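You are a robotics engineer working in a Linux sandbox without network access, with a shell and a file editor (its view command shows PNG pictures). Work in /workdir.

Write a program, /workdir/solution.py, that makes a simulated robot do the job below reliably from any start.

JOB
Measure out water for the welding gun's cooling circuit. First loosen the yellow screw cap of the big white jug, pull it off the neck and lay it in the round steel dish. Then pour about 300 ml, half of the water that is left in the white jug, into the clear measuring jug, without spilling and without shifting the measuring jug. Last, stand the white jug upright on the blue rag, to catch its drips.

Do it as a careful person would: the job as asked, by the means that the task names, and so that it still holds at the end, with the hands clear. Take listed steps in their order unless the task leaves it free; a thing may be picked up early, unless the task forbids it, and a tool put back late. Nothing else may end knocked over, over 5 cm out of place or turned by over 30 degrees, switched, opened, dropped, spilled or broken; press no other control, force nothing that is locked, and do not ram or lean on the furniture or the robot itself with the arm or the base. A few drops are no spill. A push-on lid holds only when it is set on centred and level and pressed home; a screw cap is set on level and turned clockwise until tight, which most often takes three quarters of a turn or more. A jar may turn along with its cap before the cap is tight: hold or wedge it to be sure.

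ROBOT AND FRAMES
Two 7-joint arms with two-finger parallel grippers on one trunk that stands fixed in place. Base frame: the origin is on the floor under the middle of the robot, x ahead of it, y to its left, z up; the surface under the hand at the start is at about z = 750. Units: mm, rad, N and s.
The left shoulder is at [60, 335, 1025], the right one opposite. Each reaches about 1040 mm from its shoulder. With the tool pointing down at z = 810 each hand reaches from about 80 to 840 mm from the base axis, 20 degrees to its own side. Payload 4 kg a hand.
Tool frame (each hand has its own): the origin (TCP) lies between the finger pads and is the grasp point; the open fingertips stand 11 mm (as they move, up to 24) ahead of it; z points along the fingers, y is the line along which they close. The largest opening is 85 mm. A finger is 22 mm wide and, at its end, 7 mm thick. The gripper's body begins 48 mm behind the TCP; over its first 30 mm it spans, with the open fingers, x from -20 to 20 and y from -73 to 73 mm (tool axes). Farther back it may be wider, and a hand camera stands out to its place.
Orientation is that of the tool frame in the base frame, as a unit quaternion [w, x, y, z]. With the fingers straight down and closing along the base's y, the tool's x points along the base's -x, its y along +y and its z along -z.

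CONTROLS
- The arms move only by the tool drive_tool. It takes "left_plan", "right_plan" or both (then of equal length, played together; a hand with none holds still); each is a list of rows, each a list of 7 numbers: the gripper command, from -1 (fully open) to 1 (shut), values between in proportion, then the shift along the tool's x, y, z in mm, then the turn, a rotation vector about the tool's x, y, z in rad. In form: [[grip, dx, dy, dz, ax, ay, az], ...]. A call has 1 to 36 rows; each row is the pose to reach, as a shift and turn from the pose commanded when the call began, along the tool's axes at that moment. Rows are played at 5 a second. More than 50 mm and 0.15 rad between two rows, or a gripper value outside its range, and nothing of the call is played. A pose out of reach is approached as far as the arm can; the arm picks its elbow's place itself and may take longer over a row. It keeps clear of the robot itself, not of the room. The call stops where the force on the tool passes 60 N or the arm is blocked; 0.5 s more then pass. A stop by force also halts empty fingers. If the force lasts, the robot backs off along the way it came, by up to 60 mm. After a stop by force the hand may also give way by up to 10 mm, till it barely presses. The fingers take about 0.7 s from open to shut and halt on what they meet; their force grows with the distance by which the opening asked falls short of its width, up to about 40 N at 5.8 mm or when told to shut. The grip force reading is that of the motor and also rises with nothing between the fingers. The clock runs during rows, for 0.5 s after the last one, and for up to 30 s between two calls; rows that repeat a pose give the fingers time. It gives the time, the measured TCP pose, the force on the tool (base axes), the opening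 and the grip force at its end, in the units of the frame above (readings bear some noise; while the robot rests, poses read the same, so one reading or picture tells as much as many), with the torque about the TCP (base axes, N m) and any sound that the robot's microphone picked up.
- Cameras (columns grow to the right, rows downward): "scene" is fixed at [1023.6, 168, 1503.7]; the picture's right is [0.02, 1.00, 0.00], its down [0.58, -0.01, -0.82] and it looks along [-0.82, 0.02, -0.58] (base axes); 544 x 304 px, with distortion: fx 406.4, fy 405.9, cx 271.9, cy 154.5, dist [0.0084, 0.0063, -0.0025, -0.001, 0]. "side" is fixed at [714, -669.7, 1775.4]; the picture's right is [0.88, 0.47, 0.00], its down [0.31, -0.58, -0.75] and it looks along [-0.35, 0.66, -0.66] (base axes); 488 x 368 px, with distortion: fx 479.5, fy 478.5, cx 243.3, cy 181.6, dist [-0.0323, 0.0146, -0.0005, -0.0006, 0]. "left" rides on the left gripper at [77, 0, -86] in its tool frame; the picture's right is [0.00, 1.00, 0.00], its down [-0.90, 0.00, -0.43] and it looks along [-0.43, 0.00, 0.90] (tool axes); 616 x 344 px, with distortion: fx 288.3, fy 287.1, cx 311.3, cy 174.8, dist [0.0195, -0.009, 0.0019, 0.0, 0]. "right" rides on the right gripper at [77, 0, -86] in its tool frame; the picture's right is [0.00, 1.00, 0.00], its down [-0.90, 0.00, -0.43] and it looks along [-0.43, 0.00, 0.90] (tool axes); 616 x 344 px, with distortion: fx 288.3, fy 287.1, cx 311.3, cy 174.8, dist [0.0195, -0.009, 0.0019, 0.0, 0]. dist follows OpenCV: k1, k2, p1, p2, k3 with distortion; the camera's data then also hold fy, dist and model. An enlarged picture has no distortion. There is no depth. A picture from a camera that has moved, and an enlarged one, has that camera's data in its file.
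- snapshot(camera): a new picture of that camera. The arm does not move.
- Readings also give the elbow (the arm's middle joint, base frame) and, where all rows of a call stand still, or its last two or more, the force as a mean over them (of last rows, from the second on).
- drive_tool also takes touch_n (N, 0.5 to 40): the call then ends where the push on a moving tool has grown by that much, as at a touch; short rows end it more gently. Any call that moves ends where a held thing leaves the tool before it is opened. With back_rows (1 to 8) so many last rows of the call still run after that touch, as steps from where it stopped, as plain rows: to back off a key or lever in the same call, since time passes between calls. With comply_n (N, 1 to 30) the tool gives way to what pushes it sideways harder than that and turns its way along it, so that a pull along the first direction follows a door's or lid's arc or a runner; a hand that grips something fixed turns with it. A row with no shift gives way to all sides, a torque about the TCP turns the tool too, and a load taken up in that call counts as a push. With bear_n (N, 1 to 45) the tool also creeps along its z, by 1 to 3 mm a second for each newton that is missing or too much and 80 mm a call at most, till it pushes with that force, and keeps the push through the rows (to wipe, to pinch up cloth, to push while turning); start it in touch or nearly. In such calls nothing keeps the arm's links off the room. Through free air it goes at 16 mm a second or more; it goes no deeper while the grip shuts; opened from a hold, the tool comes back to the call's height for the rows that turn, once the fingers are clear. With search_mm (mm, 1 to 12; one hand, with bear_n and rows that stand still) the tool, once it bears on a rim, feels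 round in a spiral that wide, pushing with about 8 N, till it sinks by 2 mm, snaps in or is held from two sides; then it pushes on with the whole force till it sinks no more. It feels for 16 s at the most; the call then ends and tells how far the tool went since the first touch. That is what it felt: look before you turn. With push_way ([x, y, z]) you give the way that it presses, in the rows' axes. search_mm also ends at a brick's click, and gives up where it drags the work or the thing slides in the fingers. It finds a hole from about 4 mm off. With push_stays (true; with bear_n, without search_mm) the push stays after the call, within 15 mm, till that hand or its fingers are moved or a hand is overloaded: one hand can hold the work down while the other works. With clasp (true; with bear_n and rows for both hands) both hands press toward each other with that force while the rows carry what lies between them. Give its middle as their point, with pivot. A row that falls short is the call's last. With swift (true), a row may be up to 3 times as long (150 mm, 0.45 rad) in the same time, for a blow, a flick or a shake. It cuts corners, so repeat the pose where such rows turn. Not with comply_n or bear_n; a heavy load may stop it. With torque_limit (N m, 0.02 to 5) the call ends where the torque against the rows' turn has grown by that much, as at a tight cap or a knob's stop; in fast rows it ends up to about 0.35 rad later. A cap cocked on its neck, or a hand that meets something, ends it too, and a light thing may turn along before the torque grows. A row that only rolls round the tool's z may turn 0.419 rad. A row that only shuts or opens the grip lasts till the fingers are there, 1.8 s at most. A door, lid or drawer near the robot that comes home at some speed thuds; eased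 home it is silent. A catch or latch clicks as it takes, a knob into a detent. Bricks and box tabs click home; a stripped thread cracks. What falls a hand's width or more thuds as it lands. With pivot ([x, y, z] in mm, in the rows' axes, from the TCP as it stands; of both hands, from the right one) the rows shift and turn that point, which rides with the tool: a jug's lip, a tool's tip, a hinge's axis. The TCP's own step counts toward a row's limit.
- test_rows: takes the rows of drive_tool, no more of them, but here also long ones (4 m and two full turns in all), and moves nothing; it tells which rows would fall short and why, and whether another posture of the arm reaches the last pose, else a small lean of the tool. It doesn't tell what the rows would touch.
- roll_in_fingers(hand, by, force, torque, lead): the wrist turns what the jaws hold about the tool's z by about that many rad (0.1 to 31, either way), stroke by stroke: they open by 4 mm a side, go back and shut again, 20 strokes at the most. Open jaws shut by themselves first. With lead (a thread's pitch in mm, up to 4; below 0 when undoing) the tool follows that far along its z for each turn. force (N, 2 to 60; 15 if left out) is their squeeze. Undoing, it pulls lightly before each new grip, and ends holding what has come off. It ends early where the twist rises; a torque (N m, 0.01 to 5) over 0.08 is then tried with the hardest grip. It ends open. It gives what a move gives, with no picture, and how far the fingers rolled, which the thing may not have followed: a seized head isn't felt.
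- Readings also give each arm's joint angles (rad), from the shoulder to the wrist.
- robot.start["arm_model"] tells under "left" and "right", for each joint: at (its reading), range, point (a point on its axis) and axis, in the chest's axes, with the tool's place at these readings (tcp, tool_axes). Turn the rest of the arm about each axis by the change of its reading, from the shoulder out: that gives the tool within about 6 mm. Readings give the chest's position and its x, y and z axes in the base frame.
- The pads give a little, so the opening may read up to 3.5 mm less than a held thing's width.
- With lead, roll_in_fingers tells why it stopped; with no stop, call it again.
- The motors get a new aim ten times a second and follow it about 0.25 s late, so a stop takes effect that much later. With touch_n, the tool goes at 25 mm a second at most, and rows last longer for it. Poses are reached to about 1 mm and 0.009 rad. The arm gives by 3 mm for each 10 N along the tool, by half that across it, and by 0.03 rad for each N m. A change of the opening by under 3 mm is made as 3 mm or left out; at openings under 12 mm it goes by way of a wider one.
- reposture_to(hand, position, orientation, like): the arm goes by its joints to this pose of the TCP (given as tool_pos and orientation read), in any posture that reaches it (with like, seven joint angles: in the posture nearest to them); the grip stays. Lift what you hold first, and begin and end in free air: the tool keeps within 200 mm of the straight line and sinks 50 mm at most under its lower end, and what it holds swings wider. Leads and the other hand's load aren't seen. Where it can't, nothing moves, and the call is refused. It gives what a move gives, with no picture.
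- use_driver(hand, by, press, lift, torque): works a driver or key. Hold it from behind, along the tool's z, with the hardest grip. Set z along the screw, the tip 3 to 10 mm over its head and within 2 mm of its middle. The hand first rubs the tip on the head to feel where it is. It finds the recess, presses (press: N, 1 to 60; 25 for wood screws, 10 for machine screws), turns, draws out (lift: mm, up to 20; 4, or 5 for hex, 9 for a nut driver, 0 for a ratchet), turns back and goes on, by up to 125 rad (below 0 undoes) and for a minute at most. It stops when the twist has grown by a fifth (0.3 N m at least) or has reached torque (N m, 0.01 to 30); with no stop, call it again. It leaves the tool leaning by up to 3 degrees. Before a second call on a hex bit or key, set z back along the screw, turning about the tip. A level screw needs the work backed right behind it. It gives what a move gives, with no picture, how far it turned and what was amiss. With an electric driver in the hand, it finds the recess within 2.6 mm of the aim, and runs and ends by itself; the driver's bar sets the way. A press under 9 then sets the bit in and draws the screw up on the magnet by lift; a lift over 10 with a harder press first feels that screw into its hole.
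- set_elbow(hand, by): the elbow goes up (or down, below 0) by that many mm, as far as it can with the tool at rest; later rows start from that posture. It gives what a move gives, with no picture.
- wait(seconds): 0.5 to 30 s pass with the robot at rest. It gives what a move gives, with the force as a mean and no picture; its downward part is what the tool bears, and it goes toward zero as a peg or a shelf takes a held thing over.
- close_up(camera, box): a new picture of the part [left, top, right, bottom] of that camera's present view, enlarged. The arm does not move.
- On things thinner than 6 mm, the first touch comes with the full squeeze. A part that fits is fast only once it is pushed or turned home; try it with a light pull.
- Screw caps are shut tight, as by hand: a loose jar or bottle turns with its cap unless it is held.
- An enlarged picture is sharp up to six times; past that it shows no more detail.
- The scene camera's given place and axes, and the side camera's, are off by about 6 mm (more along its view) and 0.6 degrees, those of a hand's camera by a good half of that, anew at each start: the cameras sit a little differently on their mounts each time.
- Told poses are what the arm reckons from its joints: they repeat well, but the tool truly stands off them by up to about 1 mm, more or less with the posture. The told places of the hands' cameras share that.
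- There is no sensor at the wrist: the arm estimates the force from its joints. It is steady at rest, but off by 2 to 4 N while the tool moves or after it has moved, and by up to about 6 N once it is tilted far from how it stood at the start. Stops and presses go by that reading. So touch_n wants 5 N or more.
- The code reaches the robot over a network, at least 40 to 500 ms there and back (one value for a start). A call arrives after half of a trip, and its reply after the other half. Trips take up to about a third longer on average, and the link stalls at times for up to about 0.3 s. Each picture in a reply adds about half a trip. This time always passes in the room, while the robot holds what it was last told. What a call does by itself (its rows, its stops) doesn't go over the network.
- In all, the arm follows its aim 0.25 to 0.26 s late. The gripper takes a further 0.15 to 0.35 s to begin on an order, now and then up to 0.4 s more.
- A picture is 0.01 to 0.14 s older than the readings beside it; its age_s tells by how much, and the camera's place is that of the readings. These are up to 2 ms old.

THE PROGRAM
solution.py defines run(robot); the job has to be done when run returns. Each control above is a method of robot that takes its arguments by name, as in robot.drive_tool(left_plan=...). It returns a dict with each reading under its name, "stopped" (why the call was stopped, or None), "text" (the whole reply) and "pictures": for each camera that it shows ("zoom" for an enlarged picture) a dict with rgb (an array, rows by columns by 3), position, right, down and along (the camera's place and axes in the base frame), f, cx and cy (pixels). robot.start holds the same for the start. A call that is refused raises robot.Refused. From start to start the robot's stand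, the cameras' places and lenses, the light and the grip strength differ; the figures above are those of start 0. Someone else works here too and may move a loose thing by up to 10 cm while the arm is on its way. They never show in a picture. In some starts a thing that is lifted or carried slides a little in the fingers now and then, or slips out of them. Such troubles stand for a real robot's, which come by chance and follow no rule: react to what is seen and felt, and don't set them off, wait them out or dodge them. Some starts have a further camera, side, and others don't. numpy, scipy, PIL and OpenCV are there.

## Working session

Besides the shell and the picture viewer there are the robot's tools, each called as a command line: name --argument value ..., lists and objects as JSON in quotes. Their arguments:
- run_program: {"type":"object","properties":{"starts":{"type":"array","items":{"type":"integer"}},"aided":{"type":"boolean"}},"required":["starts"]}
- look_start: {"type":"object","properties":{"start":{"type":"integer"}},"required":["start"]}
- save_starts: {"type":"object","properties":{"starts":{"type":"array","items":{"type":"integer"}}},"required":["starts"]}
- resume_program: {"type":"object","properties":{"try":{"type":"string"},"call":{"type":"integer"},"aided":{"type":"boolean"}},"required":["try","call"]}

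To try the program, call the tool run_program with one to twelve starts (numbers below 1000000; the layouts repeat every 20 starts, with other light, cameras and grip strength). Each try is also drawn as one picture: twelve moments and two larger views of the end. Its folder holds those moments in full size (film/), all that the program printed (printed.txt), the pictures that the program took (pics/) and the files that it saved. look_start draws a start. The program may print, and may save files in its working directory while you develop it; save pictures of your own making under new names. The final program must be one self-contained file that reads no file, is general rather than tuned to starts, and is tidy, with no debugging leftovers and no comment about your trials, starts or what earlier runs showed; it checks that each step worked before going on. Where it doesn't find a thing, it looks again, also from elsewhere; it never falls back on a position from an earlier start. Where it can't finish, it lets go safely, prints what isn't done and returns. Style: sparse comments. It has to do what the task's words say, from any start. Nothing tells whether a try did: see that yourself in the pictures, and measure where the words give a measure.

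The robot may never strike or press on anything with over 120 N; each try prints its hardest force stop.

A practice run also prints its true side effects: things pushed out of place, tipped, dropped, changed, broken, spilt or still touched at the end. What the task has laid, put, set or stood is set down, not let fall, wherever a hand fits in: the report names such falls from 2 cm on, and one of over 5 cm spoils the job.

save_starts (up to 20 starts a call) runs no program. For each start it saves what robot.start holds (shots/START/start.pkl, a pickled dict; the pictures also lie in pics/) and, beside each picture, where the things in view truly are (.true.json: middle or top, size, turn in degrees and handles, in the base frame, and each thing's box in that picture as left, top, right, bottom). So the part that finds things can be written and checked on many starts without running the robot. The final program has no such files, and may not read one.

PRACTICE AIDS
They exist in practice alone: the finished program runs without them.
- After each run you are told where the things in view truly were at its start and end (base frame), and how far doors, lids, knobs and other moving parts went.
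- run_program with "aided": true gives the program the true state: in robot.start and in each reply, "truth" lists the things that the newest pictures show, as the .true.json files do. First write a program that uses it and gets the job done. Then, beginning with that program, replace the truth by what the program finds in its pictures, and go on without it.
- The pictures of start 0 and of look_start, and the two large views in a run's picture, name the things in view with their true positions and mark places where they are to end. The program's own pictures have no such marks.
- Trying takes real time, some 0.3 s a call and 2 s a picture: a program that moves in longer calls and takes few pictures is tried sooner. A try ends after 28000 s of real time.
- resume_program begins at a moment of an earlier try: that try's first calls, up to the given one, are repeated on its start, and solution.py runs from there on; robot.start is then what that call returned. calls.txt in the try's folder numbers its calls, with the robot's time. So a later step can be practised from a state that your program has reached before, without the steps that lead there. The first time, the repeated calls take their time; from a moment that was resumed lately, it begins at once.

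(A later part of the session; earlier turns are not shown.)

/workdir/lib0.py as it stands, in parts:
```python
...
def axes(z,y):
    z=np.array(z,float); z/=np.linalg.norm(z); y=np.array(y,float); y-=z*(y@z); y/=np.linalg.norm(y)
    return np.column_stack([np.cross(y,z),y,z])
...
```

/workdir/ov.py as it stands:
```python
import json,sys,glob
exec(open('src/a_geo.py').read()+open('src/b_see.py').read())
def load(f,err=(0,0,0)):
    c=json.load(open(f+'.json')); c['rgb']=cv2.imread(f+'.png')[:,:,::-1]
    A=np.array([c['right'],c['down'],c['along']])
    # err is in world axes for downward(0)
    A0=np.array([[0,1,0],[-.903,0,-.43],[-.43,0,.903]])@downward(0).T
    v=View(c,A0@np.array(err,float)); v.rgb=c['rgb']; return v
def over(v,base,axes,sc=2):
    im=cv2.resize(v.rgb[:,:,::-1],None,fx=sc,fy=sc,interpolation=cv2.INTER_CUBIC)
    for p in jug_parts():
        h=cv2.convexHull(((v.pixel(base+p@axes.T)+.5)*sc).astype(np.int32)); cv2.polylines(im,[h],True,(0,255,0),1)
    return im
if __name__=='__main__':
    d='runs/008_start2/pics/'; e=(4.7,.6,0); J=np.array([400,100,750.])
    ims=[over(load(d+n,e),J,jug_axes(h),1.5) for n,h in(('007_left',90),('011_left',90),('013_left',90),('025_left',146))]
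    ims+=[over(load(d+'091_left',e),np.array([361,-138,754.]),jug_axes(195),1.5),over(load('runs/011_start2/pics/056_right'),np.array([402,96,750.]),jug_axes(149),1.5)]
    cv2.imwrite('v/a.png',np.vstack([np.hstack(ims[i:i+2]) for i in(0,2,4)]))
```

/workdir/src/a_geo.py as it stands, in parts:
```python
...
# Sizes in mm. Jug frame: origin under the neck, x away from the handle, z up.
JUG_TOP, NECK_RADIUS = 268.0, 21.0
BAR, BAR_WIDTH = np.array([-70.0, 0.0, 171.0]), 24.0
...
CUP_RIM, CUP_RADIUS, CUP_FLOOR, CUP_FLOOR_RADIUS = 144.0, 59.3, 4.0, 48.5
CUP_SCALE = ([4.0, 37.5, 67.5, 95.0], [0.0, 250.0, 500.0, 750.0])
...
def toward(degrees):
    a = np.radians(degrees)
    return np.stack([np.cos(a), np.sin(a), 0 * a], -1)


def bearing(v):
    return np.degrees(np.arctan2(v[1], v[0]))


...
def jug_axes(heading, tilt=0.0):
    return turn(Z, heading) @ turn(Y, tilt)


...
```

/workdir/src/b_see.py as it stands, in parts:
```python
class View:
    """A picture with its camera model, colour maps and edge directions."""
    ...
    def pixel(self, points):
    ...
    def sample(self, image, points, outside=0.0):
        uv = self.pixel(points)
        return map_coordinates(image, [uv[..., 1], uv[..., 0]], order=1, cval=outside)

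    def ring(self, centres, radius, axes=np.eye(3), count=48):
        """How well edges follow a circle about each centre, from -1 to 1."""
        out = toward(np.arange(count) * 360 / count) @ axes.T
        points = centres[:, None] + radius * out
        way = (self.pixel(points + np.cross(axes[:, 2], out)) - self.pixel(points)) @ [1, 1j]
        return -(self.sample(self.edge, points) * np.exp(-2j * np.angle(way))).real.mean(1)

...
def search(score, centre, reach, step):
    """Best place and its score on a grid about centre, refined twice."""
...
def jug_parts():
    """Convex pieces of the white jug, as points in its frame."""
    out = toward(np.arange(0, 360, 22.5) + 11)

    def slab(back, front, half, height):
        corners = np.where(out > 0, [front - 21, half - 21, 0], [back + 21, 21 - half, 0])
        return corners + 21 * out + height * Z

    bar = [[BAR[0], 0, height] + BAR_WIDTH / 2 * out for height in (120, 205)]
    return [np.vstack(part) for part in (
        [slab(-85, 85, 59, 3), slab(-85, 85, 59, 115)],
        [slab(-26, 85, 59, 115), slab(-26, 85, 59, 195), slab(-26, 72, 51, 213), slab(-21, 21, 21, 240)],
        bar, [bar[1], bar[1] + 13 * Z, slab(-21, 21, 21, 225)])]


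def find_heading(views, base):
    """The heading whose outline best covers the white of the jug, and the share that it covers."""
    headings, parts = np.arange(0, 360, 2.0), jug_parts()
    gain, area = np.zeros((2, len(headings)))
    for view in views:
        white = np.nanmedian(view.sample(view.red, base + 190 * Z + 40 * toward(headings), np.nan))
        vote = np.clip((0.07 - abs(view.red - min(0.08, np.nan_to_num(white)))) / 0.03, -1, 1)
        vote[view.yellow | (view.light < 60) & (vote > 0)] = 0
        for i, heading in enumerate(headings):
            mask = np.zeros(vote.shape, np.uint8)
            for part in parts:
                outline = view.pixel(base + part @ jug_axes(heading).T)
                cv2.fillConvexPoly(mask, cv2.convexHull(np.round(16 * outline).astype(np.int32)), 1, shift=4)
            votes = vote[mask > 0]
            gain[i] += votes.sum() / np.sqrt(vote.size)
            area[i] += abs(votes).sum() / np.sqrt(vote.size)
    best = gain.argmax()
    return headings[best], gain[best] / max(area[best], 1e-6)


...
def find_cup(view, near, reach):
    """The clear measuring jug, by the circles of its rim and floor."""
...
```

View /workdir/v/b.png

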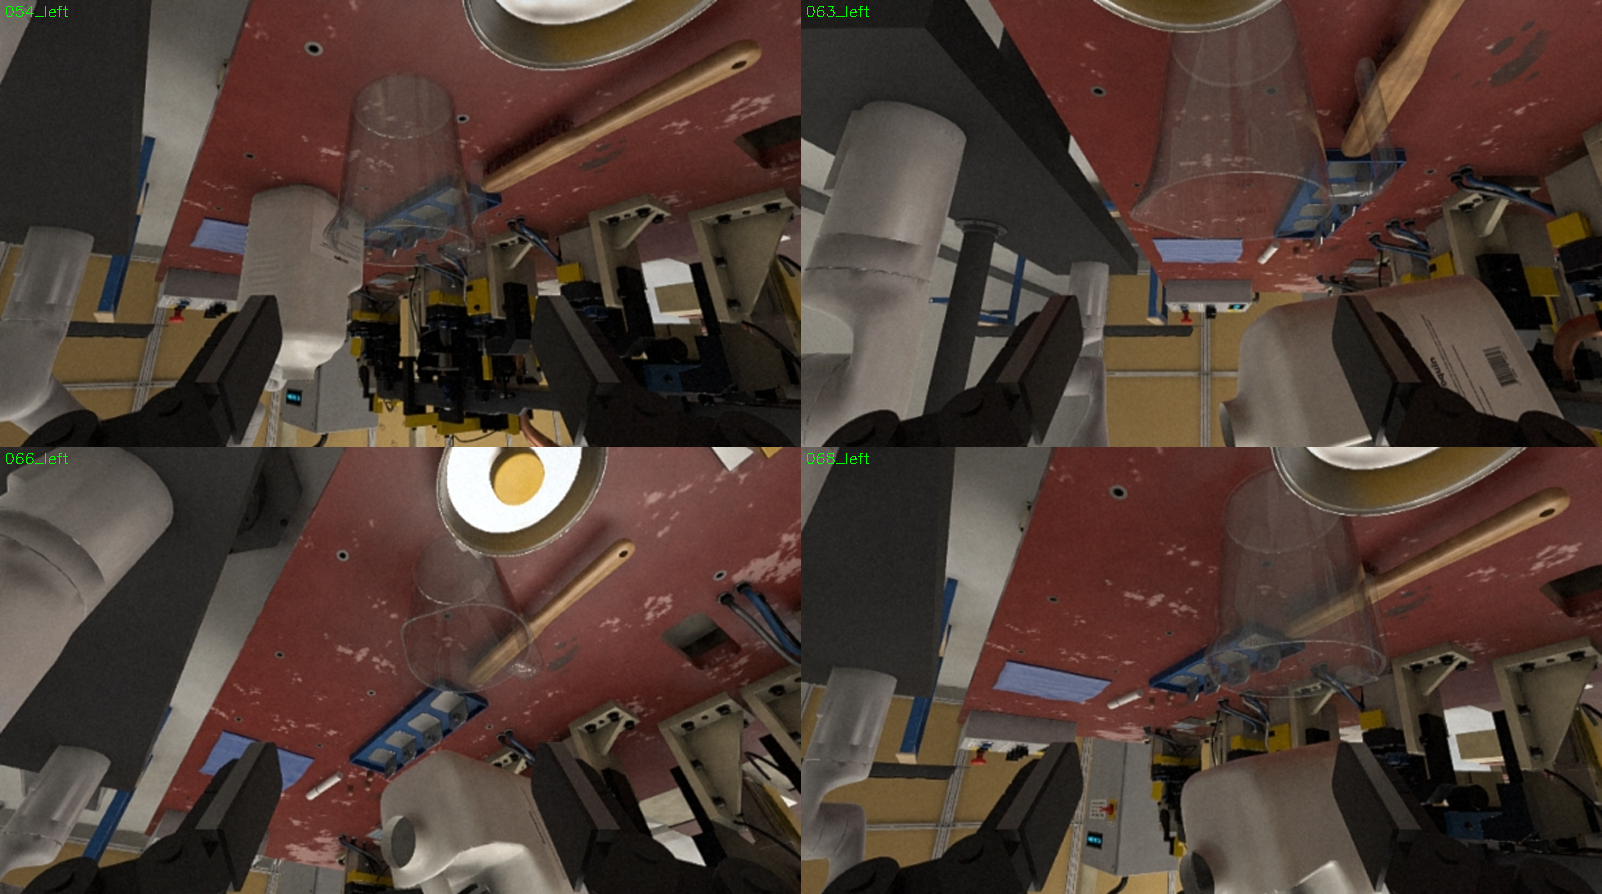

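View /workdir/v/a.png

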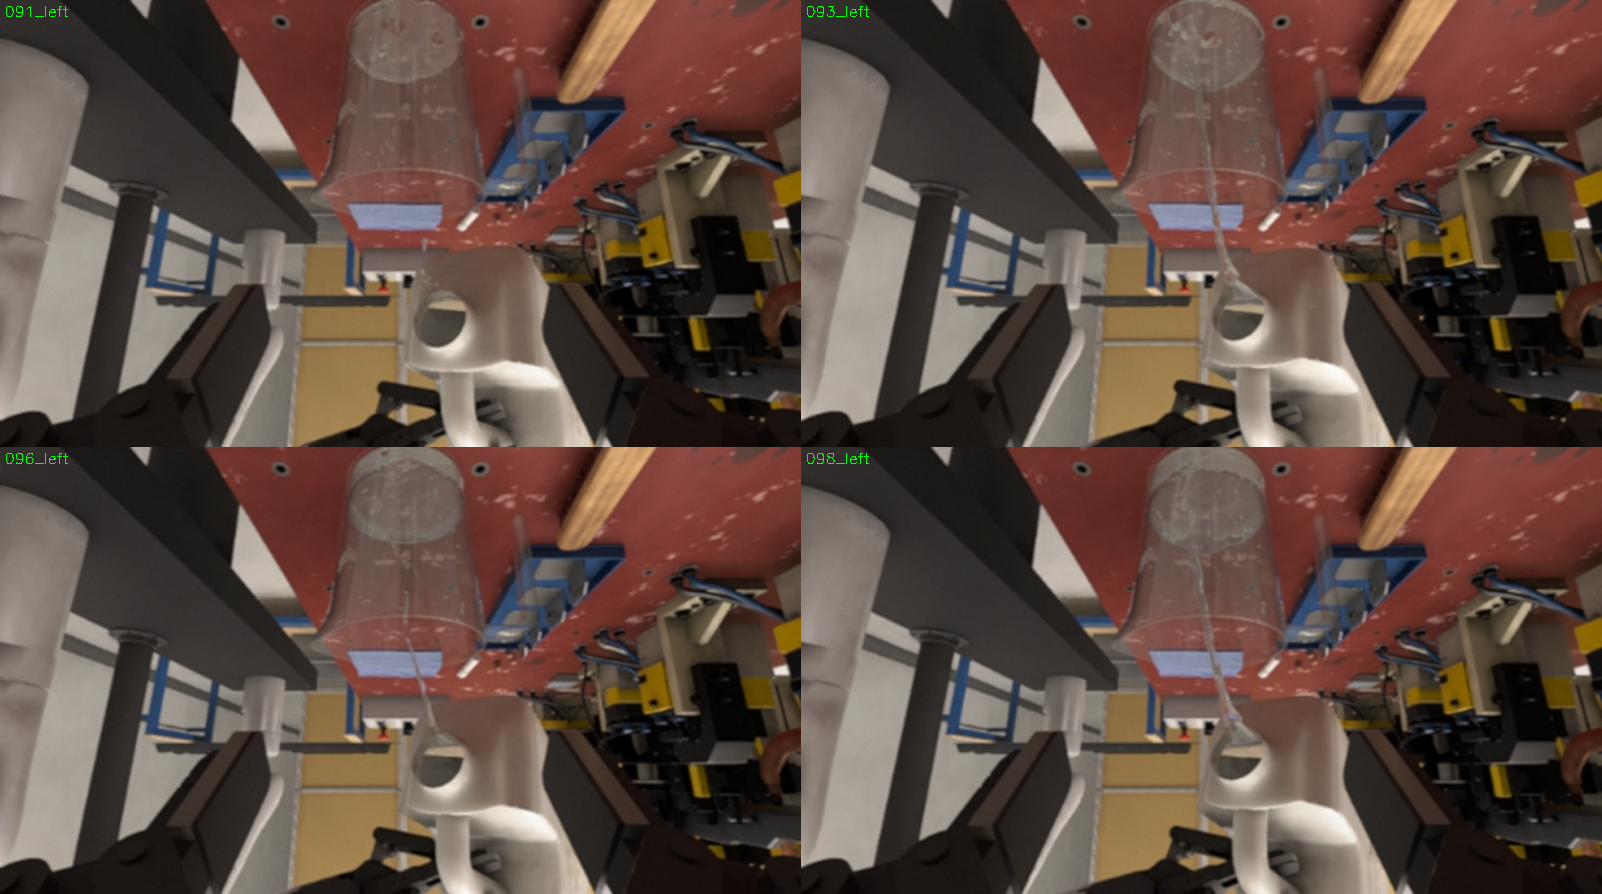

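```bash
cd /workdir; cp -r src src_v1; python3 - <<'E'
import re
s=open('src/b_see.py').read()
old=s[s.index('    bar = [[BAR[0]'):s.index('def find_heading')]
new='''    bar = [[BAR[0], 0, height] + BAR_WIDTH / 2 * out for height in (120, 198)]
    link = [-62, 0, 215] + BAR_WIDTH / 2 * out
    return [np.vstack(part) for part in (
        [slab(-85, 85, 59, 3), slab(-85, 85, 59, 118)],
        [slab(-26, 85, 59, 118), slab(-26, 85, 59, 195), slab(-26, 72, 51, 213), slab(-21, 21, 21, 240)],
        [*bar, link], [link, slab(-21, 21, 21, 228)])]


'''
s=s.replace(old,new)
open('src/b_see.py','w').write(s)
E
ls runs/008_start2/pics runs/008_start0/pics | grep png | tr '\n' ' '
cat > t5.py <<'E'
from ov import *
for d,e,J in(('runs/008_start2/pics/',(4.7,.6,0),[400.8,99.5,750.]),('runs/008_start0/pics/',(8.6,-5.5,0),[450.6,148.3,750.])):
    fs=sorted(glob.glob(d+'*_left.png'))[:7]; J=np.array(J)
    vs=[load(f[:-4],e) for f in fs]
    print([find_heading([v],J) for v in vs], find_heading(vs[:4],J), find_heading(vs[2:4],J))
d='runs/008_start2/pics/'; fs=sorted(glob.glob(d+'*_left.png'))[:7]; J=np.array([400.8,99.5,750.])
ims=[over(load(fs[i][:-4],(4.7,.6,0)),J,jug_axes(h),1.3) for i,h in((0,90),(2,90),(3,90),(6,146))]
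cv2.imwrite('v/a.png',np.vstack([np.hstack(ims[i:i+2]) for i in(0,2)]))
E
python3 t5.py; python3 -c "
import json;print(json.load(open('shots/0/pics/000_side.true.json')))" | head -c 2500
```

```text
000_left.png 000_right.png 000_scene.png 000_side.png 007_left.png 011_left.png 013_left.png 016_left.png 019_left.png 022_left.png 024_left.png 041_left.png 043_left.png 049_left.png 053_left.png 061_left.png 063_left.png 065_left.png 074_left.png 079_left.png 082_left.png 088_left.png 000_left.png 000_right.png 000_scene.png 000_side.png 007_left.png 011_left.png 013_left.png 016_left.png 020_left.png 022_left.png 025_left.png 042_left.png 044_left.png 050_left.png 054_left.png 063_left.png 066_left.png 068_left.png 077_left.png 082_left.png 085_left.png 091_left.png [(np.float64(92.0), np.float64(0.8526226764901569)), (np.float64(94.0), np.float64(0.8942896431388876)), (np.float64(94.0), np.float64(0.9082443382229685)), (np.float64(90.0), np.float64(0.9477763086494294)), (np.float64(94.0), np.float64(0.9108335656877834)), (np.float64(90.0), np.float64(0.91739425449864)), (np.float64(90.0), np.float64(0.9011919804501277))] (np.float64(90.0), np.float64(0.9036851605849963)) (np.float64(90.0), np.float64(0.9201602090570982))
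[(np.float64(88.0), np.float64(0.9049738986112997)), (np.float64(92.0), np.float64(0.9317996580023851)), (np.float64(92.0), np.float64(0.9573276683696215)), (np.float64(88.0), np.float64(0.9707736451404115)), (np.float64(92.0), np.float64(0.9590155213962797)), (np.float64(90.0), np.float64(0.9688404566274819)), (np.float64(90.0), np.float64(0.9649279125212815))] (np.float64(90.0), np.float64(0.9488655540376811)) (np.float64(90.0), np.float64(0.9619462466256171))
{'time_s': 0.0, 'things': [{'name': 'deionised water jug', 'centre': [450.0, 150.0, 884.0], 'size': [170.0, 118.0, 268.0], 'yaw': -90.0, 'tilt': 0, 'foot_top_z': [750.0, 1018.0], 'handles': [[450.0, 80.0, 921.0]], 'box': [271, 177, 336, 281]}, {'name': 'measuring jug', 'centre': [445.0, 430.0, 822.0], 'size': [173.0, 120.0, 145.0], 'yaw': 0.0, 'tilt': 0, 'foot_top_z': [750.0, 895.0], 'handles': [[525.0, 430.0, 830.0]], 'box': [311, 143, 367, 200]}, {'name': 'shop rag', 'centre': [413.0, -92.0, 753.0], 'corners': [[503.0, -183.0, 755.0], [503.0, 2.0, 753.0], [316.0, 2.0, 753.0], [317.0, -183.0, 753.0]], 'top_z': 755.0, 'own_corners': [[316.0, 2.0, 753.0], [317.0, -183.0, 753.0], [503.0, -183.0, 755.0], [503.0, 2.0, 753.0]], 'lies_open': 1.0, 'box': [193, 274, 296, 365]}, {'name': 'lid', 'centre': [450.0, 150.0, 1010.0], 'size': [48.0, 48.0, 22.0], 'yaw': -90.0, 'tilt': 0, 'foot_top_z': [999.0, 1021.0], 'box': [297, 175, 318, 195]}, {'name': 'marker pen', 'centre': [568.0, -90.0, 759.0], 'size': [135.0, 20.0, 18.0], 'yaw': -95.0, 'tilt': 0, 'foot_top_z': [750.0, 768.0], 'box': [290, 319, 323, 368]}]}
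```

View /workdir/v/a.png

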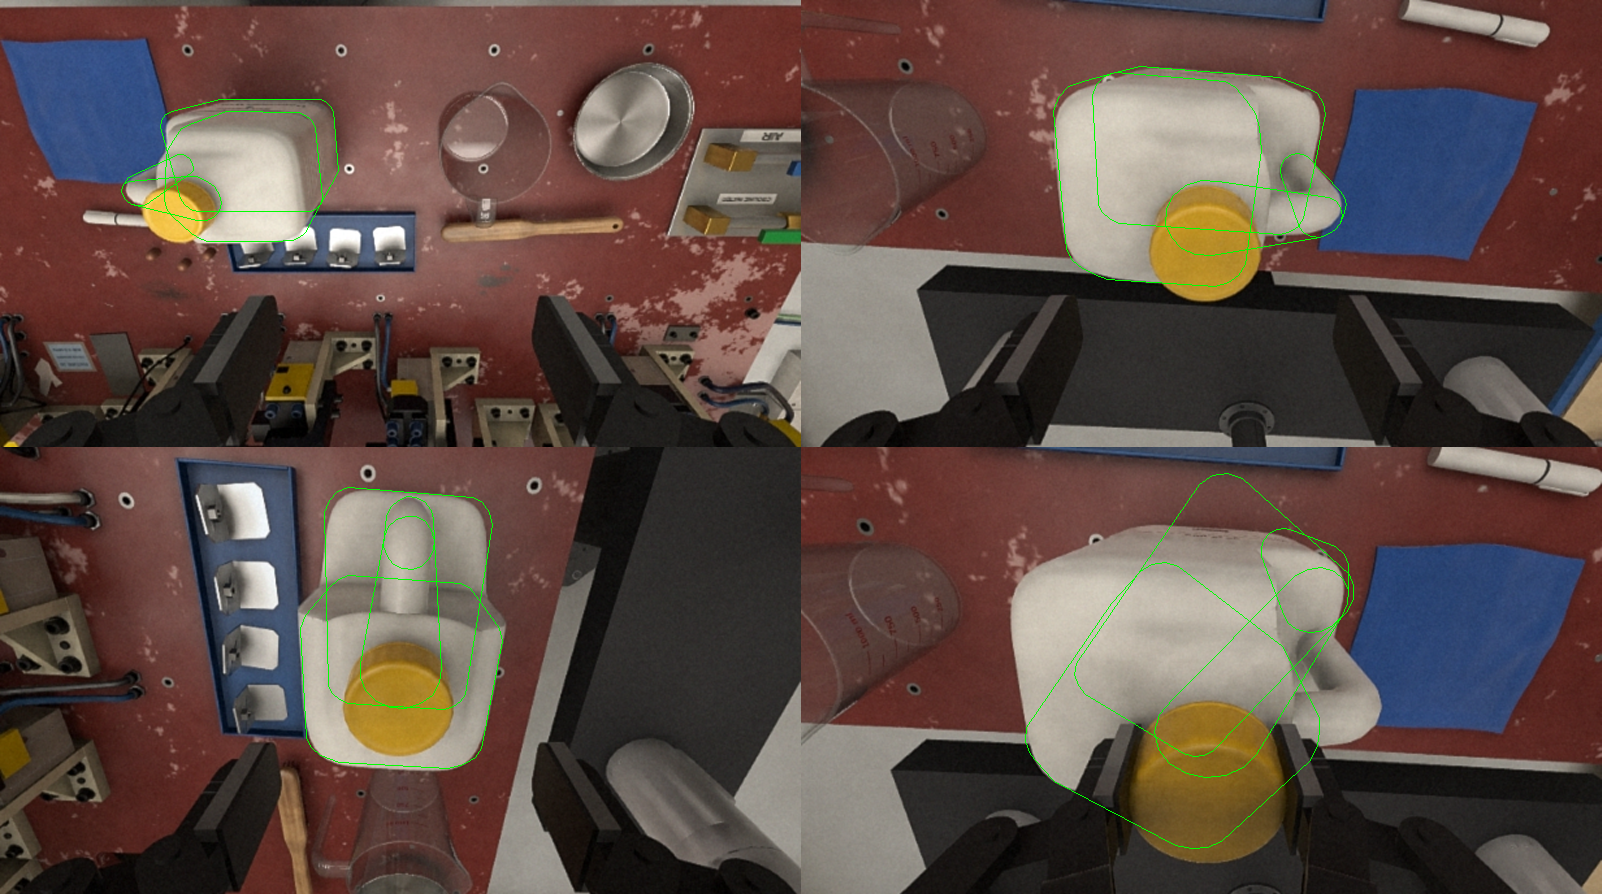

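```bash
cd /workdir; cat t3.py | head -30; grep -n "" runs/006_start1/calls.txt | sed -n '30,110p' | tr '\n' ';'; head -c 3000 runs/006_start1/printed.txt | tail -c 1500; tail -40 runs/006_start1/solution.py; python3 t4.py | tail -4
```

```text
from t2 import *
def corr(c,x):
    c=dict(c); A=np.column_stack([c['right'],c['down'],c['along']]); B=A@Rot.from_rotvec(x[3:6]/300).as_matrix()
    c['position']=c['position']+A@x[:3]; c['right'],c['down'],c['along']=B.T; return c
if __name__=='__main__':
    fs=['runs/007_start1/pics/067_zoom','runs/007_start1/pics/066_left','runs/006_start1/pics/064_left','runs/004_start1/pics/030_left','runs/004_start1/pics/039_left','runs/005_start1/pics/034_left','shots/1/pics/000_left','runs/003_start1/pics/013_left']
    cs=[load(f) for f in fs]
    full=np.radians(np.arange(0,360,4)); part=np.radians(np.arange(-120,121,4))
    x=np.r_[np.zeros(6),429,59.5,894,48.5,752,74,380]
    for s in (2,1.2,0.8):
        Es=[edges(c['rgb'],s,3) for c in cs]
        def f(x):
            t=0
            for k,(c,E) in enumerate(zip(cs,Es)):
                c=corr(c,x)
                t+=score(c,E,*ring([x[6],380,894.3],x[7],part)).mean()+score(c,E,*ring([x[6],380,x[10]],x[9],full)).mean()
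                if k in(3,4,6): t+=score(c,E,*ring([420,580,791.5],x[11],full)).mean()
                if k in(6,7): t+=score(c,E,*ring([450,100,1020.5],23.7,full)).mean()
            return -t+0.002*(x[:6]**2).sum()
        r=minimize(f,x,method='Powell'); x=r.x; print(r.fun,x.round(1))
    np.save('camcorr1.npy',x)
    ims=[]
    for c in (corr(cs[0],x),corr(load('runs/006_start1/pics/128_left'),x),corr(load('runs/006_start1/pics/105_left'),x)):
        A,H=np.meshgrid(np.radians(np.arange(0,360,.6)),np.arange(145,-10,-.25)); r=x[9]+(x[7]-x[9])*(H-2)/142
        P=np.stack([x[6]+r*np.cos(A),380+r*np.sin(A),750+H],-1); uv=proj(c,P.reshape(-1,3)).reshape(*A.shape,2).astype(np.float32)
        im=cv2.remap(np.ascontiguousarray(c['rgb'][:,:,::-1]),uv[...,0],uv[...,1],cv2.INTER_CUBIC); im=cv2.convertScaleAbs(im,alpha=1.7)
        for h in range(0,145,10):
            y=int((145-h)*4); cv2.putText(im,str(h),(0,y+3),0,.35,(0,255,0)); 
            for xx in range(25,600,60): cv2.line(im,(xx,y),(xx+5,y),(0,255,0))
        ims.append(im)
30:30 72.7 s snapshot;31:31 74.7 s drive_tool;32:32 76.5 s wait;33:33 76.8 s snapshot;34:34 79.7 s drive_tool;35:35 81.5 s wait;36:36 81.8 s snapshot;37:37 85.2 s drive_tool;38:38 87.1 s wait;39:39 87.4 s snapshot;40:40 88.0 s snapshot;41:41 91.3 s drive_tool;42:42 93.1 s wait;43:43 93.5 s snapshot;44:44 94.0 s snapshot;45:45 96.4 s drive_tool;46:46 98.2 s wait;47:47 99.5 s drive_tool;48:48 101.5 s drive_tool;49:49 101.8 s snapshot;50:50 105.8 s wait;51:51 106.2 s snapshot;52:52 108.0 s drive_tool;53:53 108.3 s snapshot;54:54 112.3 s wait;55:55 112.7 s snapshot;56:56 114.5 s drive_tool;57:57 114.8 s snapshot;58:58 118.8 s wait;59:59 119.2 s snapshot;60:60 121.1 s drive_tool;61:61 121.5 s snapshot;62:62 125.5 s wait;63:63 125.8 s snapshot;64:64 127.6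 s drive_tool;65:65 128.0 s snapshot;66:66 132.0 s wait;67:67 132.3 s snapshot;68:68 134.1 s drive_tool;69:69 134.5 s snapshot;70:70 138.5 s wait;71:71 138.8 s snapshot;72:72 140.6 s drive_tool;73:73 141.0 s snapshot;74:74 145.0 s wait;75:75 145.3 s snapshot;76:76 147.1 s drive_tool;77:77 147.5 s snapshot;78:78 151.5 s wait;79:79 151.8 s snapshot;80:80 153.6 s drive_tool;81:81 154.0 s snapshot;82:82 158.1 s wait;83:83 158.4 s snapshot;84:84 160.2 s drive_tool;85:85 160.6 s snapshot;86:86 164.6 s wait;87:87 164.9 s snapshot;88:88 166.9 s drive_tool;89:89 167.2 s snapshot;90:90 171.2 s wait;91:91 171.6 s snapshot;92:92 173.4 s drive_tool;93:93 173.7 s snapshot;94:94 177.7 s wait;95:95 178.2 s snapshot;96:96 180.0 s drive_tool;97:97 180.3 s snapshot;98:98 184.4 s wait;99:99 184.7 s snapshot;100:100 186.3 s drive_tool;101:101 186.6 s snapshot;102:102 190.6 s wait;103:103 191.0 s snapshot;aw': 0.0, 'tilt': 0, 'foot_top_z': [750.0, 895.0], 'handles': [[525.0, 380.0, 830.0]]}
[] ['stopped', 'text', 'clock', 'truth', 'pictures']
98 right t 125.5 [497.3, 304.2, 1072.7] [-0.399, 0.719, -0.409, 0.396] F [3.1, -0.7, -4.6] T [0.71, 0.72, -0.02] w 24.1 34.2 q [1.639, 0.859, 0.714, 1.255, -2.288, -0.604, 0.192]
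     {'name': 'deionised water jug', 'centre': [519.0, 265.0, 1010.0], 'yaw': 106.0, 'tilt': 99, 'foot_top_z': [902.0, 1118.0], 'handles': [[497.0, 306.0, 1073.0]]}
     {'name': 'measuring jug', 'centre': [445.0, 380.0, 822.0], 'yaw': 0.0, 'tilt': 0, 'foot_top_z': [750.0, 895.0], 'handles': [[525.0, 380.0, 830.0]]}
[] ['stopped', 'text', 'clock', 'truth', 'pictures']
102 right t 132.0 [493.3, 309.9, 1072.3] [-0.385, 0.721, -0.39, 0.424] F [3.2, -0.9, -4.8] T [0.7, 0.64, -0.32] w 24.1 33.5 q [1.621, 0.874, 0.649, 1.216, -2.215, -0.684, 0.197]
     {'name': 'deionised water jug', 'centre': [517.0, 266.0, 1013.0], 'yaw': 111.0, 'tilt': 103, 'foot_top_z': [897.0, 1129.0], 'handles': [[493.0, 312.0, 1072.0]]}
     {'name': 'measuring jug', 'centre': [445.0, 380.0, 822.0], 'yaw': 0.0, 'tilt': 0, 'foot_top_z': [750.0, 895.0], 'handles': [[525.0, 380.0, 830.0]]}
[] ['stopped', 'text', 'clock', 'truth', 'pictures']
106 right t 138.5 [489.6, 316.6, 1073.3] [-0.371, 0.723, -0.373, 0.447] F [3.2, -1.7, -3.8] T [0.81, 0.98, 0.14] w 24.1 34.0 q [1.623, 0.902, 0.639, 1.171, -2.208, -0.737, 0.244]
     {'name': 'deionised water jug', 'centre': [516.0, 270.0, 1017.0], 'yaw': 114        for i in range(0,len(poses),36):
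            p0,R0=s.pose(h)
            pl=[[s.g[h],*(R0.T@(p-p0)).tolist(),*Rot.from_matrix(R0.T@R).as_rotvec().tolist()] for p,R in poses[i:i+36]]
            r=s.keep(s.robot.drive_tool(**{h+'_plan':pl},**kw))
            if r['stopped']: break
        return r
    def move(s,h,p,R=None,g=None,step=40,ang=0.12,**kw):
        p0,R0=s.pose(h); R=R0 if R is None else R; p=np.array(p,float)
        a=Rot.from_matrix(R@R0.T).as_rotvec()
        n=max(1,int(np.ceil(max(np.linalg.norm(p-p0)/step,np.linalg.norm(a)/ang))))
        return s.path(h,[(p0+(p-p0)*k/n,Rot.from_rotvec(a*k/n).as_matrix()@R0) for k in range(1,n+1)],g,**kw)
    def grip(s,h,g,n=2):
        s.g[h]=g
        return s.keep(s.robot.drive_tool(**{h+'_plan':[[g,0,0,0,0,0,0]]*n}))
    def show(s,h,tag=''):
        r=s.r
        print(tag,h,'t',r['clock'],r[h+'_tool_pos'],r[h+'_orientation'],'F',r[h+'_wrist_force'],'T',r[h+'_ft_torque'],'w',r[h+'_grip_width'],r[h+'_grip_force'],'q',r[h+'_joint angles'])
    def snap(s,c): return s.robot.snapshot(camera=c)['pictures'][c]
    def wait(s,t): return s.keep(s.robot.wait(seconds=t))
def rot(ax,a): return Rot.from_rotvec(np.array(ax,float)*a).as_matrix()
DOWN=axes([0,0,-1],[0,1,0])
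def tr(r,names=('deionised water jug','measuring jug','lid')):
    for t in r.get('truth',[]):
        if t['name'] in names: print('    ',{k:v for k,v in t.items() if k not in ('box','size')})
def az(d): return np.array([np.cos(np.radians(d)),np.sin(np.radians(d)),0.])
Z=np.array([0,0,1.])
def jugR(head,tilt=0):
    u=az(head); return np.column_stack([u,np.cross(Z,u),Z])@rot([0,1,0],np.radians(tilt))
def graspR(delta,pitch):
    d=az(-90+delta); p=np.radians(pitch)
    return axes(d*np.cos(p)-Z*np.sin(p),np.cross(Z,d))
def run(robot):
    s=robot.start; b=Bot(robot)
    def at(head,th,lip):
        T=jugR(head,th); return np.array(lip)+T@np.array([-89,0,-100.]),T@graspR(25,15)
    b.move('left',[430,540,990]); 
    for th in range(86,140,4):
        h=np.interp(th,[80,90,100,115,130],[105,88,72,55,45])
        b.move('right',*at(125,th,[448,375,895+h]),step=5,ang=0.02); r=robot.snapshot(camera='left'); b.wait(3); b.show('right',th); r=robot.snapshot(camera='left'); tr(r,['deionised water jug','measuring jug'])
        print([l for l in b.r['text'].split('\n') if 'sound' in l], [k for k in b.r if not k.startswith(('left','right','chest'))])
138 1 [np.float64(5.0), np.float64(nan), np.float64(70.25), np.float64(0.16)] 525
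1.5 3472 {95: 1259, 99: 1033, 103: 802, 107: 582, 111: 434, 115: 333, 119: 258, 123: 202, 127: 157, 131: 120, 135: 93, 139: 66}
3 3306 {95: 1227, 99: 1007, 103: 782, 107: 568, 111: 423, 115: 325, 119: 252, 123: 197, 127: 153, 131: 117, 135: 90, 139: 64}
4.5 3146 {95: 1200, 99: 986, 103: 767, 107: 557, 111: 415, 115: 318, 119: 247, 123: 193, 127: 150, 131: 115, 135: 88, 139: 62}/workdir/t4.py:15: RuntimeWarning: divide by zero encountered in log
  g=lambda im:np.log(im[...,1]+im[...,2])-np.log(2*im[...,0])
/workdir/t4.py:15: RuntimeWarning: invalid value encountered in subtract
  g=lambda im:np.log(im[...,1]+im[...,2])-np.log(2*im[...,0])
[ WARN:0@1.203] global loadsave.cpp:1063 imwrite_ Unsupported depth image for selected encoder is fallbacked to CV_8U.
```

```bash
cd /workdir; cat >> src/b_see.py <<'E'


def mouth_score(view, centres, axes):
    """The open neck: a round edge that is dark inside and white outside."""
    out = toward(np.arange(0, 360, 15)) @ axes.T
    inner, outer = (view.sample(view.light, centres[:, None] + radius * out, 1.0)
                    for radius in (MOUTH_RADIUS - 5, MOUTH_RADIUS + 4))
    darker = np.clip((outer - inner) / (outer + inner) / 0.1, -1, 1).mean(1)
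    grey = abs(view.sample(view.red, centres[:, None] + (MOUTH_RADIUS - 5) * out, 1.0)) < 0.1
    return (view.ring(centres, MOUTH_RADIUS, axes, 24) + darker) / 2 * grey.mean(1)


WALL_HEIGHTS = np.arange(-4, 85, 0.25)


def far_wall(view, cup):
    """The redness of the bench as seen through the measuring jug's far wall, row by row."""
    out = toward(bearing(cup - view.place) + np.arange(-45, 46, 1.5))
    radii = np.interp(WALL_HEIGHTS, [CUP_FLOOR, CUP_RIM], [CUP_FLOOR_RADIUS, CUP_RADIUS - 1])
    return view.sample(view.red, cup + radii[:, None, None] * out + WALL_HEIGHTS[:, None, None] * Z)


def read_level(wall, empty):
    """The water in ml, by how high it pales the far wall, and how plain its edge is."""
    weight = np.clip(empty - 0.05, 0, 0.1)
    paler = (weight * np.clip(1 - wall / np.maximum(empty, 0.05), -0.2, 1)).sum(1) / (weight.sum(1) + 0.1)
    steps = np.convolve(paler, np.repeat([-1, 0, 1], [14, 3, 14]) / 14, "valid")
    height = WALL_HEIGHTS[steps.argmax() + 15]
    return float(np.interp(height, *CUP_SCALE)), float(steps.max())
E
sed -i 's/^JUG_TOP, NECK_RADIUS = 268.0, 21.0/JUG_TOP, MOUTH_RADIUS = 268.0, 19.0/' src/a_geo.py
cat > t6.py <<'E'
from ov import *
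import time
fs=sorted(glob.glob('runs/006_start1/pics/*_left.png'))
x=np.load('camcorr1.npy'); print(x)
def ld(f):
    c=json.load(open(f[:-4]+'.json')); c['rgb']=cv2.imread(f)[:,:,::-1]; v=View(c); v.rgb=c['rgb']; return v
v=ld(fs[7]); cup,q=find_cup(v,np.array([430,380,750.]),(30,30)); print(cup,q)
empty=far_wall(v,cup); print(np.percentile(empty,[5,25,50,75,95],axis=1)[:,::40].round(2))
ims=[]
for k,f in enumerate(fs):
    t=time.time(); v=ld(f); t1=time.time(); w=far_wall(v,cup); L=read_level(w,empty); t2=time.time()
    th=86+4*(k//2); A=jug_axes(125,th+1); lip=np.array([448,375,895+np.interp(th,[80,90,100,115,130],[105,88,72,55,45])])
    m0=lip-19*A[:,0]
    m,q=search(lambda p:mouth_score(v,p,A),m0,(36,36,36),4.)
    t3=time.time()
    print(th,np.round(L,2),'mouth',(v.axes@(m-m0)).round(1),round(q,2),'rim',v.ring(cup[None]+CUP_RIM*Z,CUP_RADIUS).round(2),'t %.2f %.2f %.2f'%(t1-t,t2-t1,t3-t2))
    u=v.pixel(m0); im=cv2.resize(v.rgb[:,:,::-1],None,fx=3,fy=3,interpolation=cv2.INTER_CUBIC)
    for p in v.pixel(m+19*toward(np.arange(0,360,15))@A.T): cv2.circle(im,tuple(((p+.5)*3).astype(int)),1,(0,255,0),-1)
    im=cv2.copyMakeBorder(im,0,200,0,0,0); a,b=(u*3).astype(int); ims.append(im[b-110:b+110,a-110:a+110])
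cv2.imwrite('v/a.png',np.vstack([np.hstack(ims[i:i+7]) for i in range(0,28,7)]))
E
python3 t6.py
```

```text
[-3.70906687e-02  3.15927023e+00  4.31708510e+00  3.51922947e-01
  5.64001672e-01  1.12020146e+00  4.30374248e+02  5.93378728e+01
  8.94000000e+02  4.84523295e+01  7.53959390e+02  7.57773288e+01
  3.80000000e+02]
[428.         386.66666667 750.        ] 0.5920832597777023
[[0.1  0.11 0.11 0.11 0.11 0.11 0.12 0.13 0.13]
 [0.11 0.12 0.12 0.12 0.12 0.12 0.12 0.13 0.14]
 [0.12 0.12 0.13 0.13 0.13 0.12 0.13 0.14 0.14]
 [0.13 0.13 0.14 0.14 0.13 0.14 0.14 0.14 0.15]
 [0.14 0.14 0.14 0.14 0.15 0.14 0.14 0.17 0.16]]
86 [5.7045e+02 1.0000e-02] mouth [  8.9  -7.2 -10.1] 0.97 rim [0.56] t 0.03 0.00 0.08
86 [5.0455e+02 1.0000e-02] mouth [  8.4  -7.6 -13.2] 0.97 rim [0.57] t 0.03 0.00 0.08
90 [5.4318e+02 1.0000e-02] mouth [  8.4  -5.6 -11. ] 0.96 rim [0.56] t 0.03 0.00 0.08
90 [5.5909e+02 1.0000e-02] mouth [  8.4  -5.6 -11. ] 0.96 rim [0.57] t 0.03 0.00 0.08
94 [0.   0.01] mouth [12.9 -0.2  4.2] 0.95 rim [0.56] t 0.03 0.00 0.08
94 [3.73 0.01] mouth [12.9 -0.2  4.2] 0.95 rim [0.56] t 0.03 0.00 0.08
98 [2.2388e+02 1.0000e-02] mouth [ 8.9 -0.  -5.5] 0.88 rim [0.55] t 0.04 0.00 0.08
98 [0. 0.] mouth [ 9.3  0.4 -3.8] 0.9 rim [0.56] t 0.03 0.00 0.08
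102 [5.1591e+02 1.0000e-02] mouth [12.1  9.6 22.2] 0.81 rim [0.57] t 0.03 0.00 0.08
102 [4.4375e+02 1.0000e-02] mouth [10.3  6.4 13.5] 0.83 rim [0.57] t 0.03 0.00 0.08
106 [0.   0.03] mouth [14.3 17.9 38. ] 0.79 rim [0.56] t 0.03 0.00 0.08
106 [18.66  0.18] mouth [14.3 15.9 30.2] 0.79 rim [0.56] t 0.03 0.00 0.08
110 [69.03  0.24] mouth [5.3 4.8 4.2] 0.55 rim [0.47] t 0.03 0.00 0.08
110 [128.73   0.39] mouth [  6.6  -2.7 -24.1] 0.59 rim [0.48] t 0.03 0.00 0.09
114 [180.97   0.25] mouth [5.3 7.5 9. ] 0.55 rim [0.48] t 0.03 0.00 0.07
114 [240.67   0.36] mouth [  6.6  -1.8 -27.6] 0.59 rim [0.53] t 0.03 0.00 0.07
118 [281.25   0.33] mouth [5.8 8.4 7.4] 0.51 rim [0.5] t 0.03 0.00 0.07
118 [322.92   0.34] mouth [  8.3   0.3 -21.7] 0.56 rim [0.51] t 0.03 0.00 0.08
122 [343.75   0.42] mouth [6.2 8.2 4.7] 0.49 rim [0.52] t 0.03 0.00 0.08
122 [3.875e+02 3.600e-01] mouth [4.9 8.7 3.2] 0.56 rim [0.55] t 0.03 0.00 0.08
126 [406.25   0.43] mouth [ 4.5 14.4 26.5] 0.57 rim [0.47] t 0.03 0.00 0.08
126 [4.3542e+02 4.3000e-01] mouth [  7.5   4.1 -17.7] 0.54 rim [0.55] t 0.03 0.00 0.08
130 [447.92   0.45] mouth [  7.5   3.4 -20.2] 0.52 rim [0.5] t 0.03 0.00 0.08
130 [4.7083e+02 4.5000e-01] mouth [  7.5   3.4 -20.2] 0.51 rim [0.55] t 0.03 0.00 0.08
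134 [4.8542e+02 4.3000e-01] mouth [ 8.4  6.8 -7.4] 0.63 rim [0.5] t 0.03 0.00 0.08
134 [5.1136e+02 4.4000e-01] mouth [ 5.3  8.7 -3.7] 0.61 rim [0.52] t 0.04 0.00 0.08
138 [5.0e+02 4.9e-01] mouth [  4.8   5.  -26.2] 0.65 rim [0.54] t 0.03 0.00 0.08
138 [5.1591e+02 4.9000e-01] mouth [  4.8   4.4 -28.8] 0.63 rim [0.54] t 0.03 0.00 0.08
```

View /workdir/v/a.png

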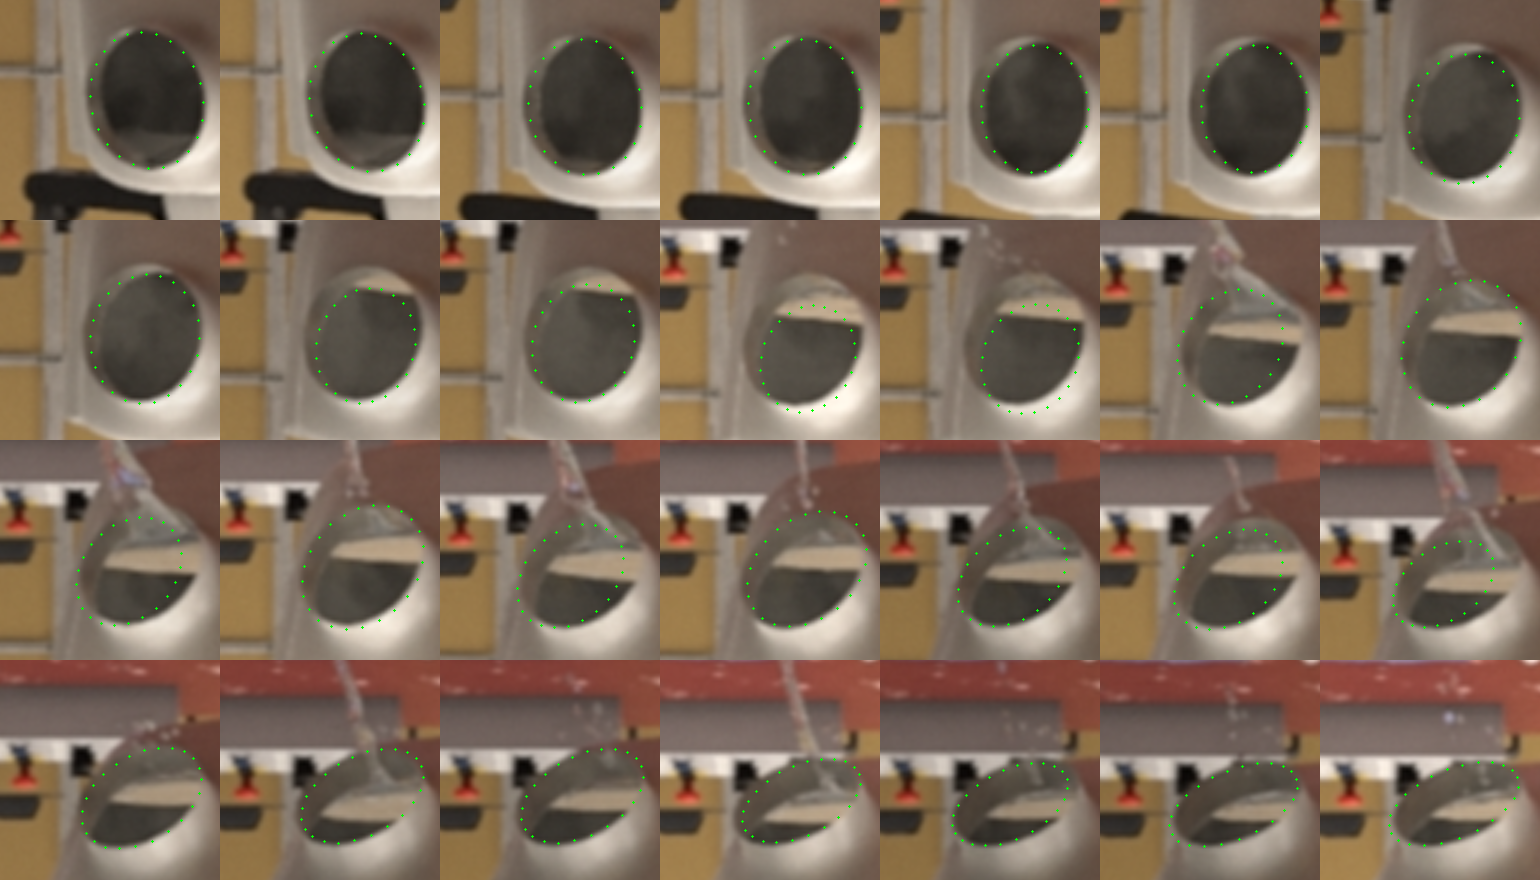

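```bash
cd /workdir; python3 k3.py | tail -20 | sed 's/np.float64//g'; cat runs/011_start2/printed.txt | cut -c1-260 | head -30
```

```text
600 0 [ 1. 39.] [(0.52), (0.52), (0.52)]
600 20 [21. 43.] [(0.38), (0.33), (0.28)]
600 35 [33. 49.] [(0.24), (0.15), (0.07)]
600 45 [38. 53.] [(0.11), (0.01), (-0.1)]
600 60 [45. 62.] [(-0.07), (-0.2), (-0.33)]
600 75 [52. 79.] [(-0.2), (-0.34), (-0.48)]
600 85 [55. 99.] [(-0.22), (-0.37), (-0.52)]
600 95 [ 55. 121.] [(-0.22), (-0.37), (-0.52)]
600 105 [ 51. 145.] [(-0.2), (-0.34), (-0.48)]
600 115 [ 44. 163.] [(-0.2), (-0.34), (-0.47)]
300 0 [ 2. 47.] [(0.32), (0.32), (0.32)]
300 20 [29. 52.] [(0.28), (0.25), (0.22)]
300 35 [36. 56.] [(0.17), (0.12), (0.07)]
300 45 [39. 58.] [(0.08), (0.02), (-0.04)]
300 60 [43. 63.] [(-0.04), (-0.12), (-0.2)]
300 75 [47. 73.] [(-0.15), (-0.23), (-0.32)]
300 85 [51. 94.] [(-0.16), (-0.24), (-0.33)]
300 95 [ 51. 127.] [(-0.11), (-0.19), (-0.28)]
300 105 [ 47. 151.] [(-0.08), (-0.17), (-0.26)]
300 115 [ 43. 162.] [(-0.12), (-0.2), (-0.28)]
start 130.8 [462.4  66.3 920.5] w 23.5 33.8 F [-0.7, 1.8, 1.2] [0.43, -0.01, -0.38] jug (array([ -3.3,   3.1, 134.3]), array([-72.6,   5.7, 171.5]), -31.0, 0) cup [395.0, 380.0, 822.0]
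30 133.8 [461.5  67.  949.9] w 24.1 34.0 F [-0.8, 1.6, -6.8] [-0.14, -0.65, -0.16] jug (array([ -5.3,   9.6, 131.2]), array([-72.4,   5.5, 171.1]), -27.0, 5) cup [395.0, 380.0, 822.0]
up 137.0 [ 461.6   67.2 1087.3] w 24.1 33.4 F [-1.4, -1.5, -7.8] [0.31, -0.78, -0.36] jug (array([ -7.5,  12. , 118.9]), array([-73.3,   7.5, 160.7]), -29.0, 11) cup [395.0, 380.0, 822.0]
carry 140.0 [ 463.9  160.1 1087. ] w 24.1 33.7 F [-1.9, 0.8, -5.7] [-0.2, -0.77, -0.34] jug (array([ -8.5,   9.7, 114.7]), array([-73.7,   7.2, 158. ]), -29.0, 12) cup [395.0, 380.0, 822.0]
carry 142.4 [ 462.9  256.7 1086.7] w 24.1 34.0 F [-1.4, 1.5, -7.5] [0.04, -0.48, -0.24] jug (array([ -8.9,   9.3, 114.2]), array([-74. ,   6.7, 157.3]), -26.0, 12) cup [395.0, 382.0, 822.0]
carry 144.6 [ 464.   351.4 1086.4] w 24.1 34.1 F [-2.6, -0.1, -7.5] [-0.04, -0.85, -0.38] jug (array([ -9. ,  10.6, 114.6]), array([-73.8,   7.6, 158.6]), -23.0, 13) cup [410.0, 459.0, 826.0]
9 146.4 [ 476.9  347.  1110.5] w 24.1 34.1 F [-1.6, -0.2, -6.6] [0.23, -0.53, -0.31] jug (array([-10.1,  11.6, 112.1]), array([-75. ,   8. , 156.5]), -23.0, 19) cup [416.0, 460.0, 822.0]
18 148.3 [ 489.2  343.2 1125.6] w 24.1 33.5 F [-2.3, 1.7, -6.5] [-0.05, -0.65, -0.31] jug (array([-10.3,  11.5, 113.8]), array([-75.3,   7.5, 158.2]), -23.0, 27) cup [416.0, 460.0, 822.0]
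27 150.2 [ 497.3  338.7 1138.3] w 24.1 33.7 F [-1.6, 1.9, -7.3] [0.11, -0.3, -0.34] jug (array([ -8.5,  10.4, 113.5]), array([-74.1,   7.7, 157.2]), -24.0, 35) cup [416.0, 460.0, 822.0]
36 152.8 [ 502.5  337.2 1146. ] w 23.5 33.6 F [-1.4, 0.4, -8.2] [0.29, -0.2, -0.17] jug (array([ -7.8,  10.2, 115. ]), array([-73.8,   7. , 158.3]), -25.0, 43) cup [416.0, 460.0, 822.0]
45 154.6 [ 504.2  337.6 1148.3] w 23.5 34.3 F [-1.6, 1.1, -6.5] [0.12, 0.1, -0.46] jug (array([ -8.5,  10.8, 114.7]), array([-72.9,   8.3, 157.9]), -26.0, 51) cup [416.0, 460.0, 822.0]
54 156.8 [ 503.9  337.2 1143.3] w 23.5 33.5 F [-2.0, 0.8, -6.2] [0.29, 0.36, -0.34] jug (array([ -7. ,  10.6, 114.2]), array([-73.1,   8.4, 157.6]), -27.0, 60) cup [416.0, 460.0, 822.0]
63 159.4 [ 500.8  338.1 1132.8] w 24.1 33.3 F [-2.4, 1.5, -7.3] [0.08, 0.24, -0.58] jug (array([ -2.5,   9.9, 121.1]), array([-72. ,   4.7, 156.7]), -12.0, 62) cup [416.0, 460.0, 822.0]
72 161.6 [ 493.6  340.8 1118.7] w 24.1 33.7 F [-3.6, 0.7, -8.3] [0.37, 0.3, -0.59] jug (array([ -0.9,   9.6, 122.3]), array([-71.3,   4.7, 158. ]), -5.0, 71) cup [416.0, 460.0, 822.0]
81 164.3 [ 483.6  343.9 1096.1] w 24.1 33.8 F [-2.3, -0.6, -7.5] [0.25, 0.23, -0.36] jug (array([  2.4,   7.3, 128.2]), array([-69.7,   1. , 159.4]), 21.0, 75) cup [416.0, 460.0, 822.0]
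```

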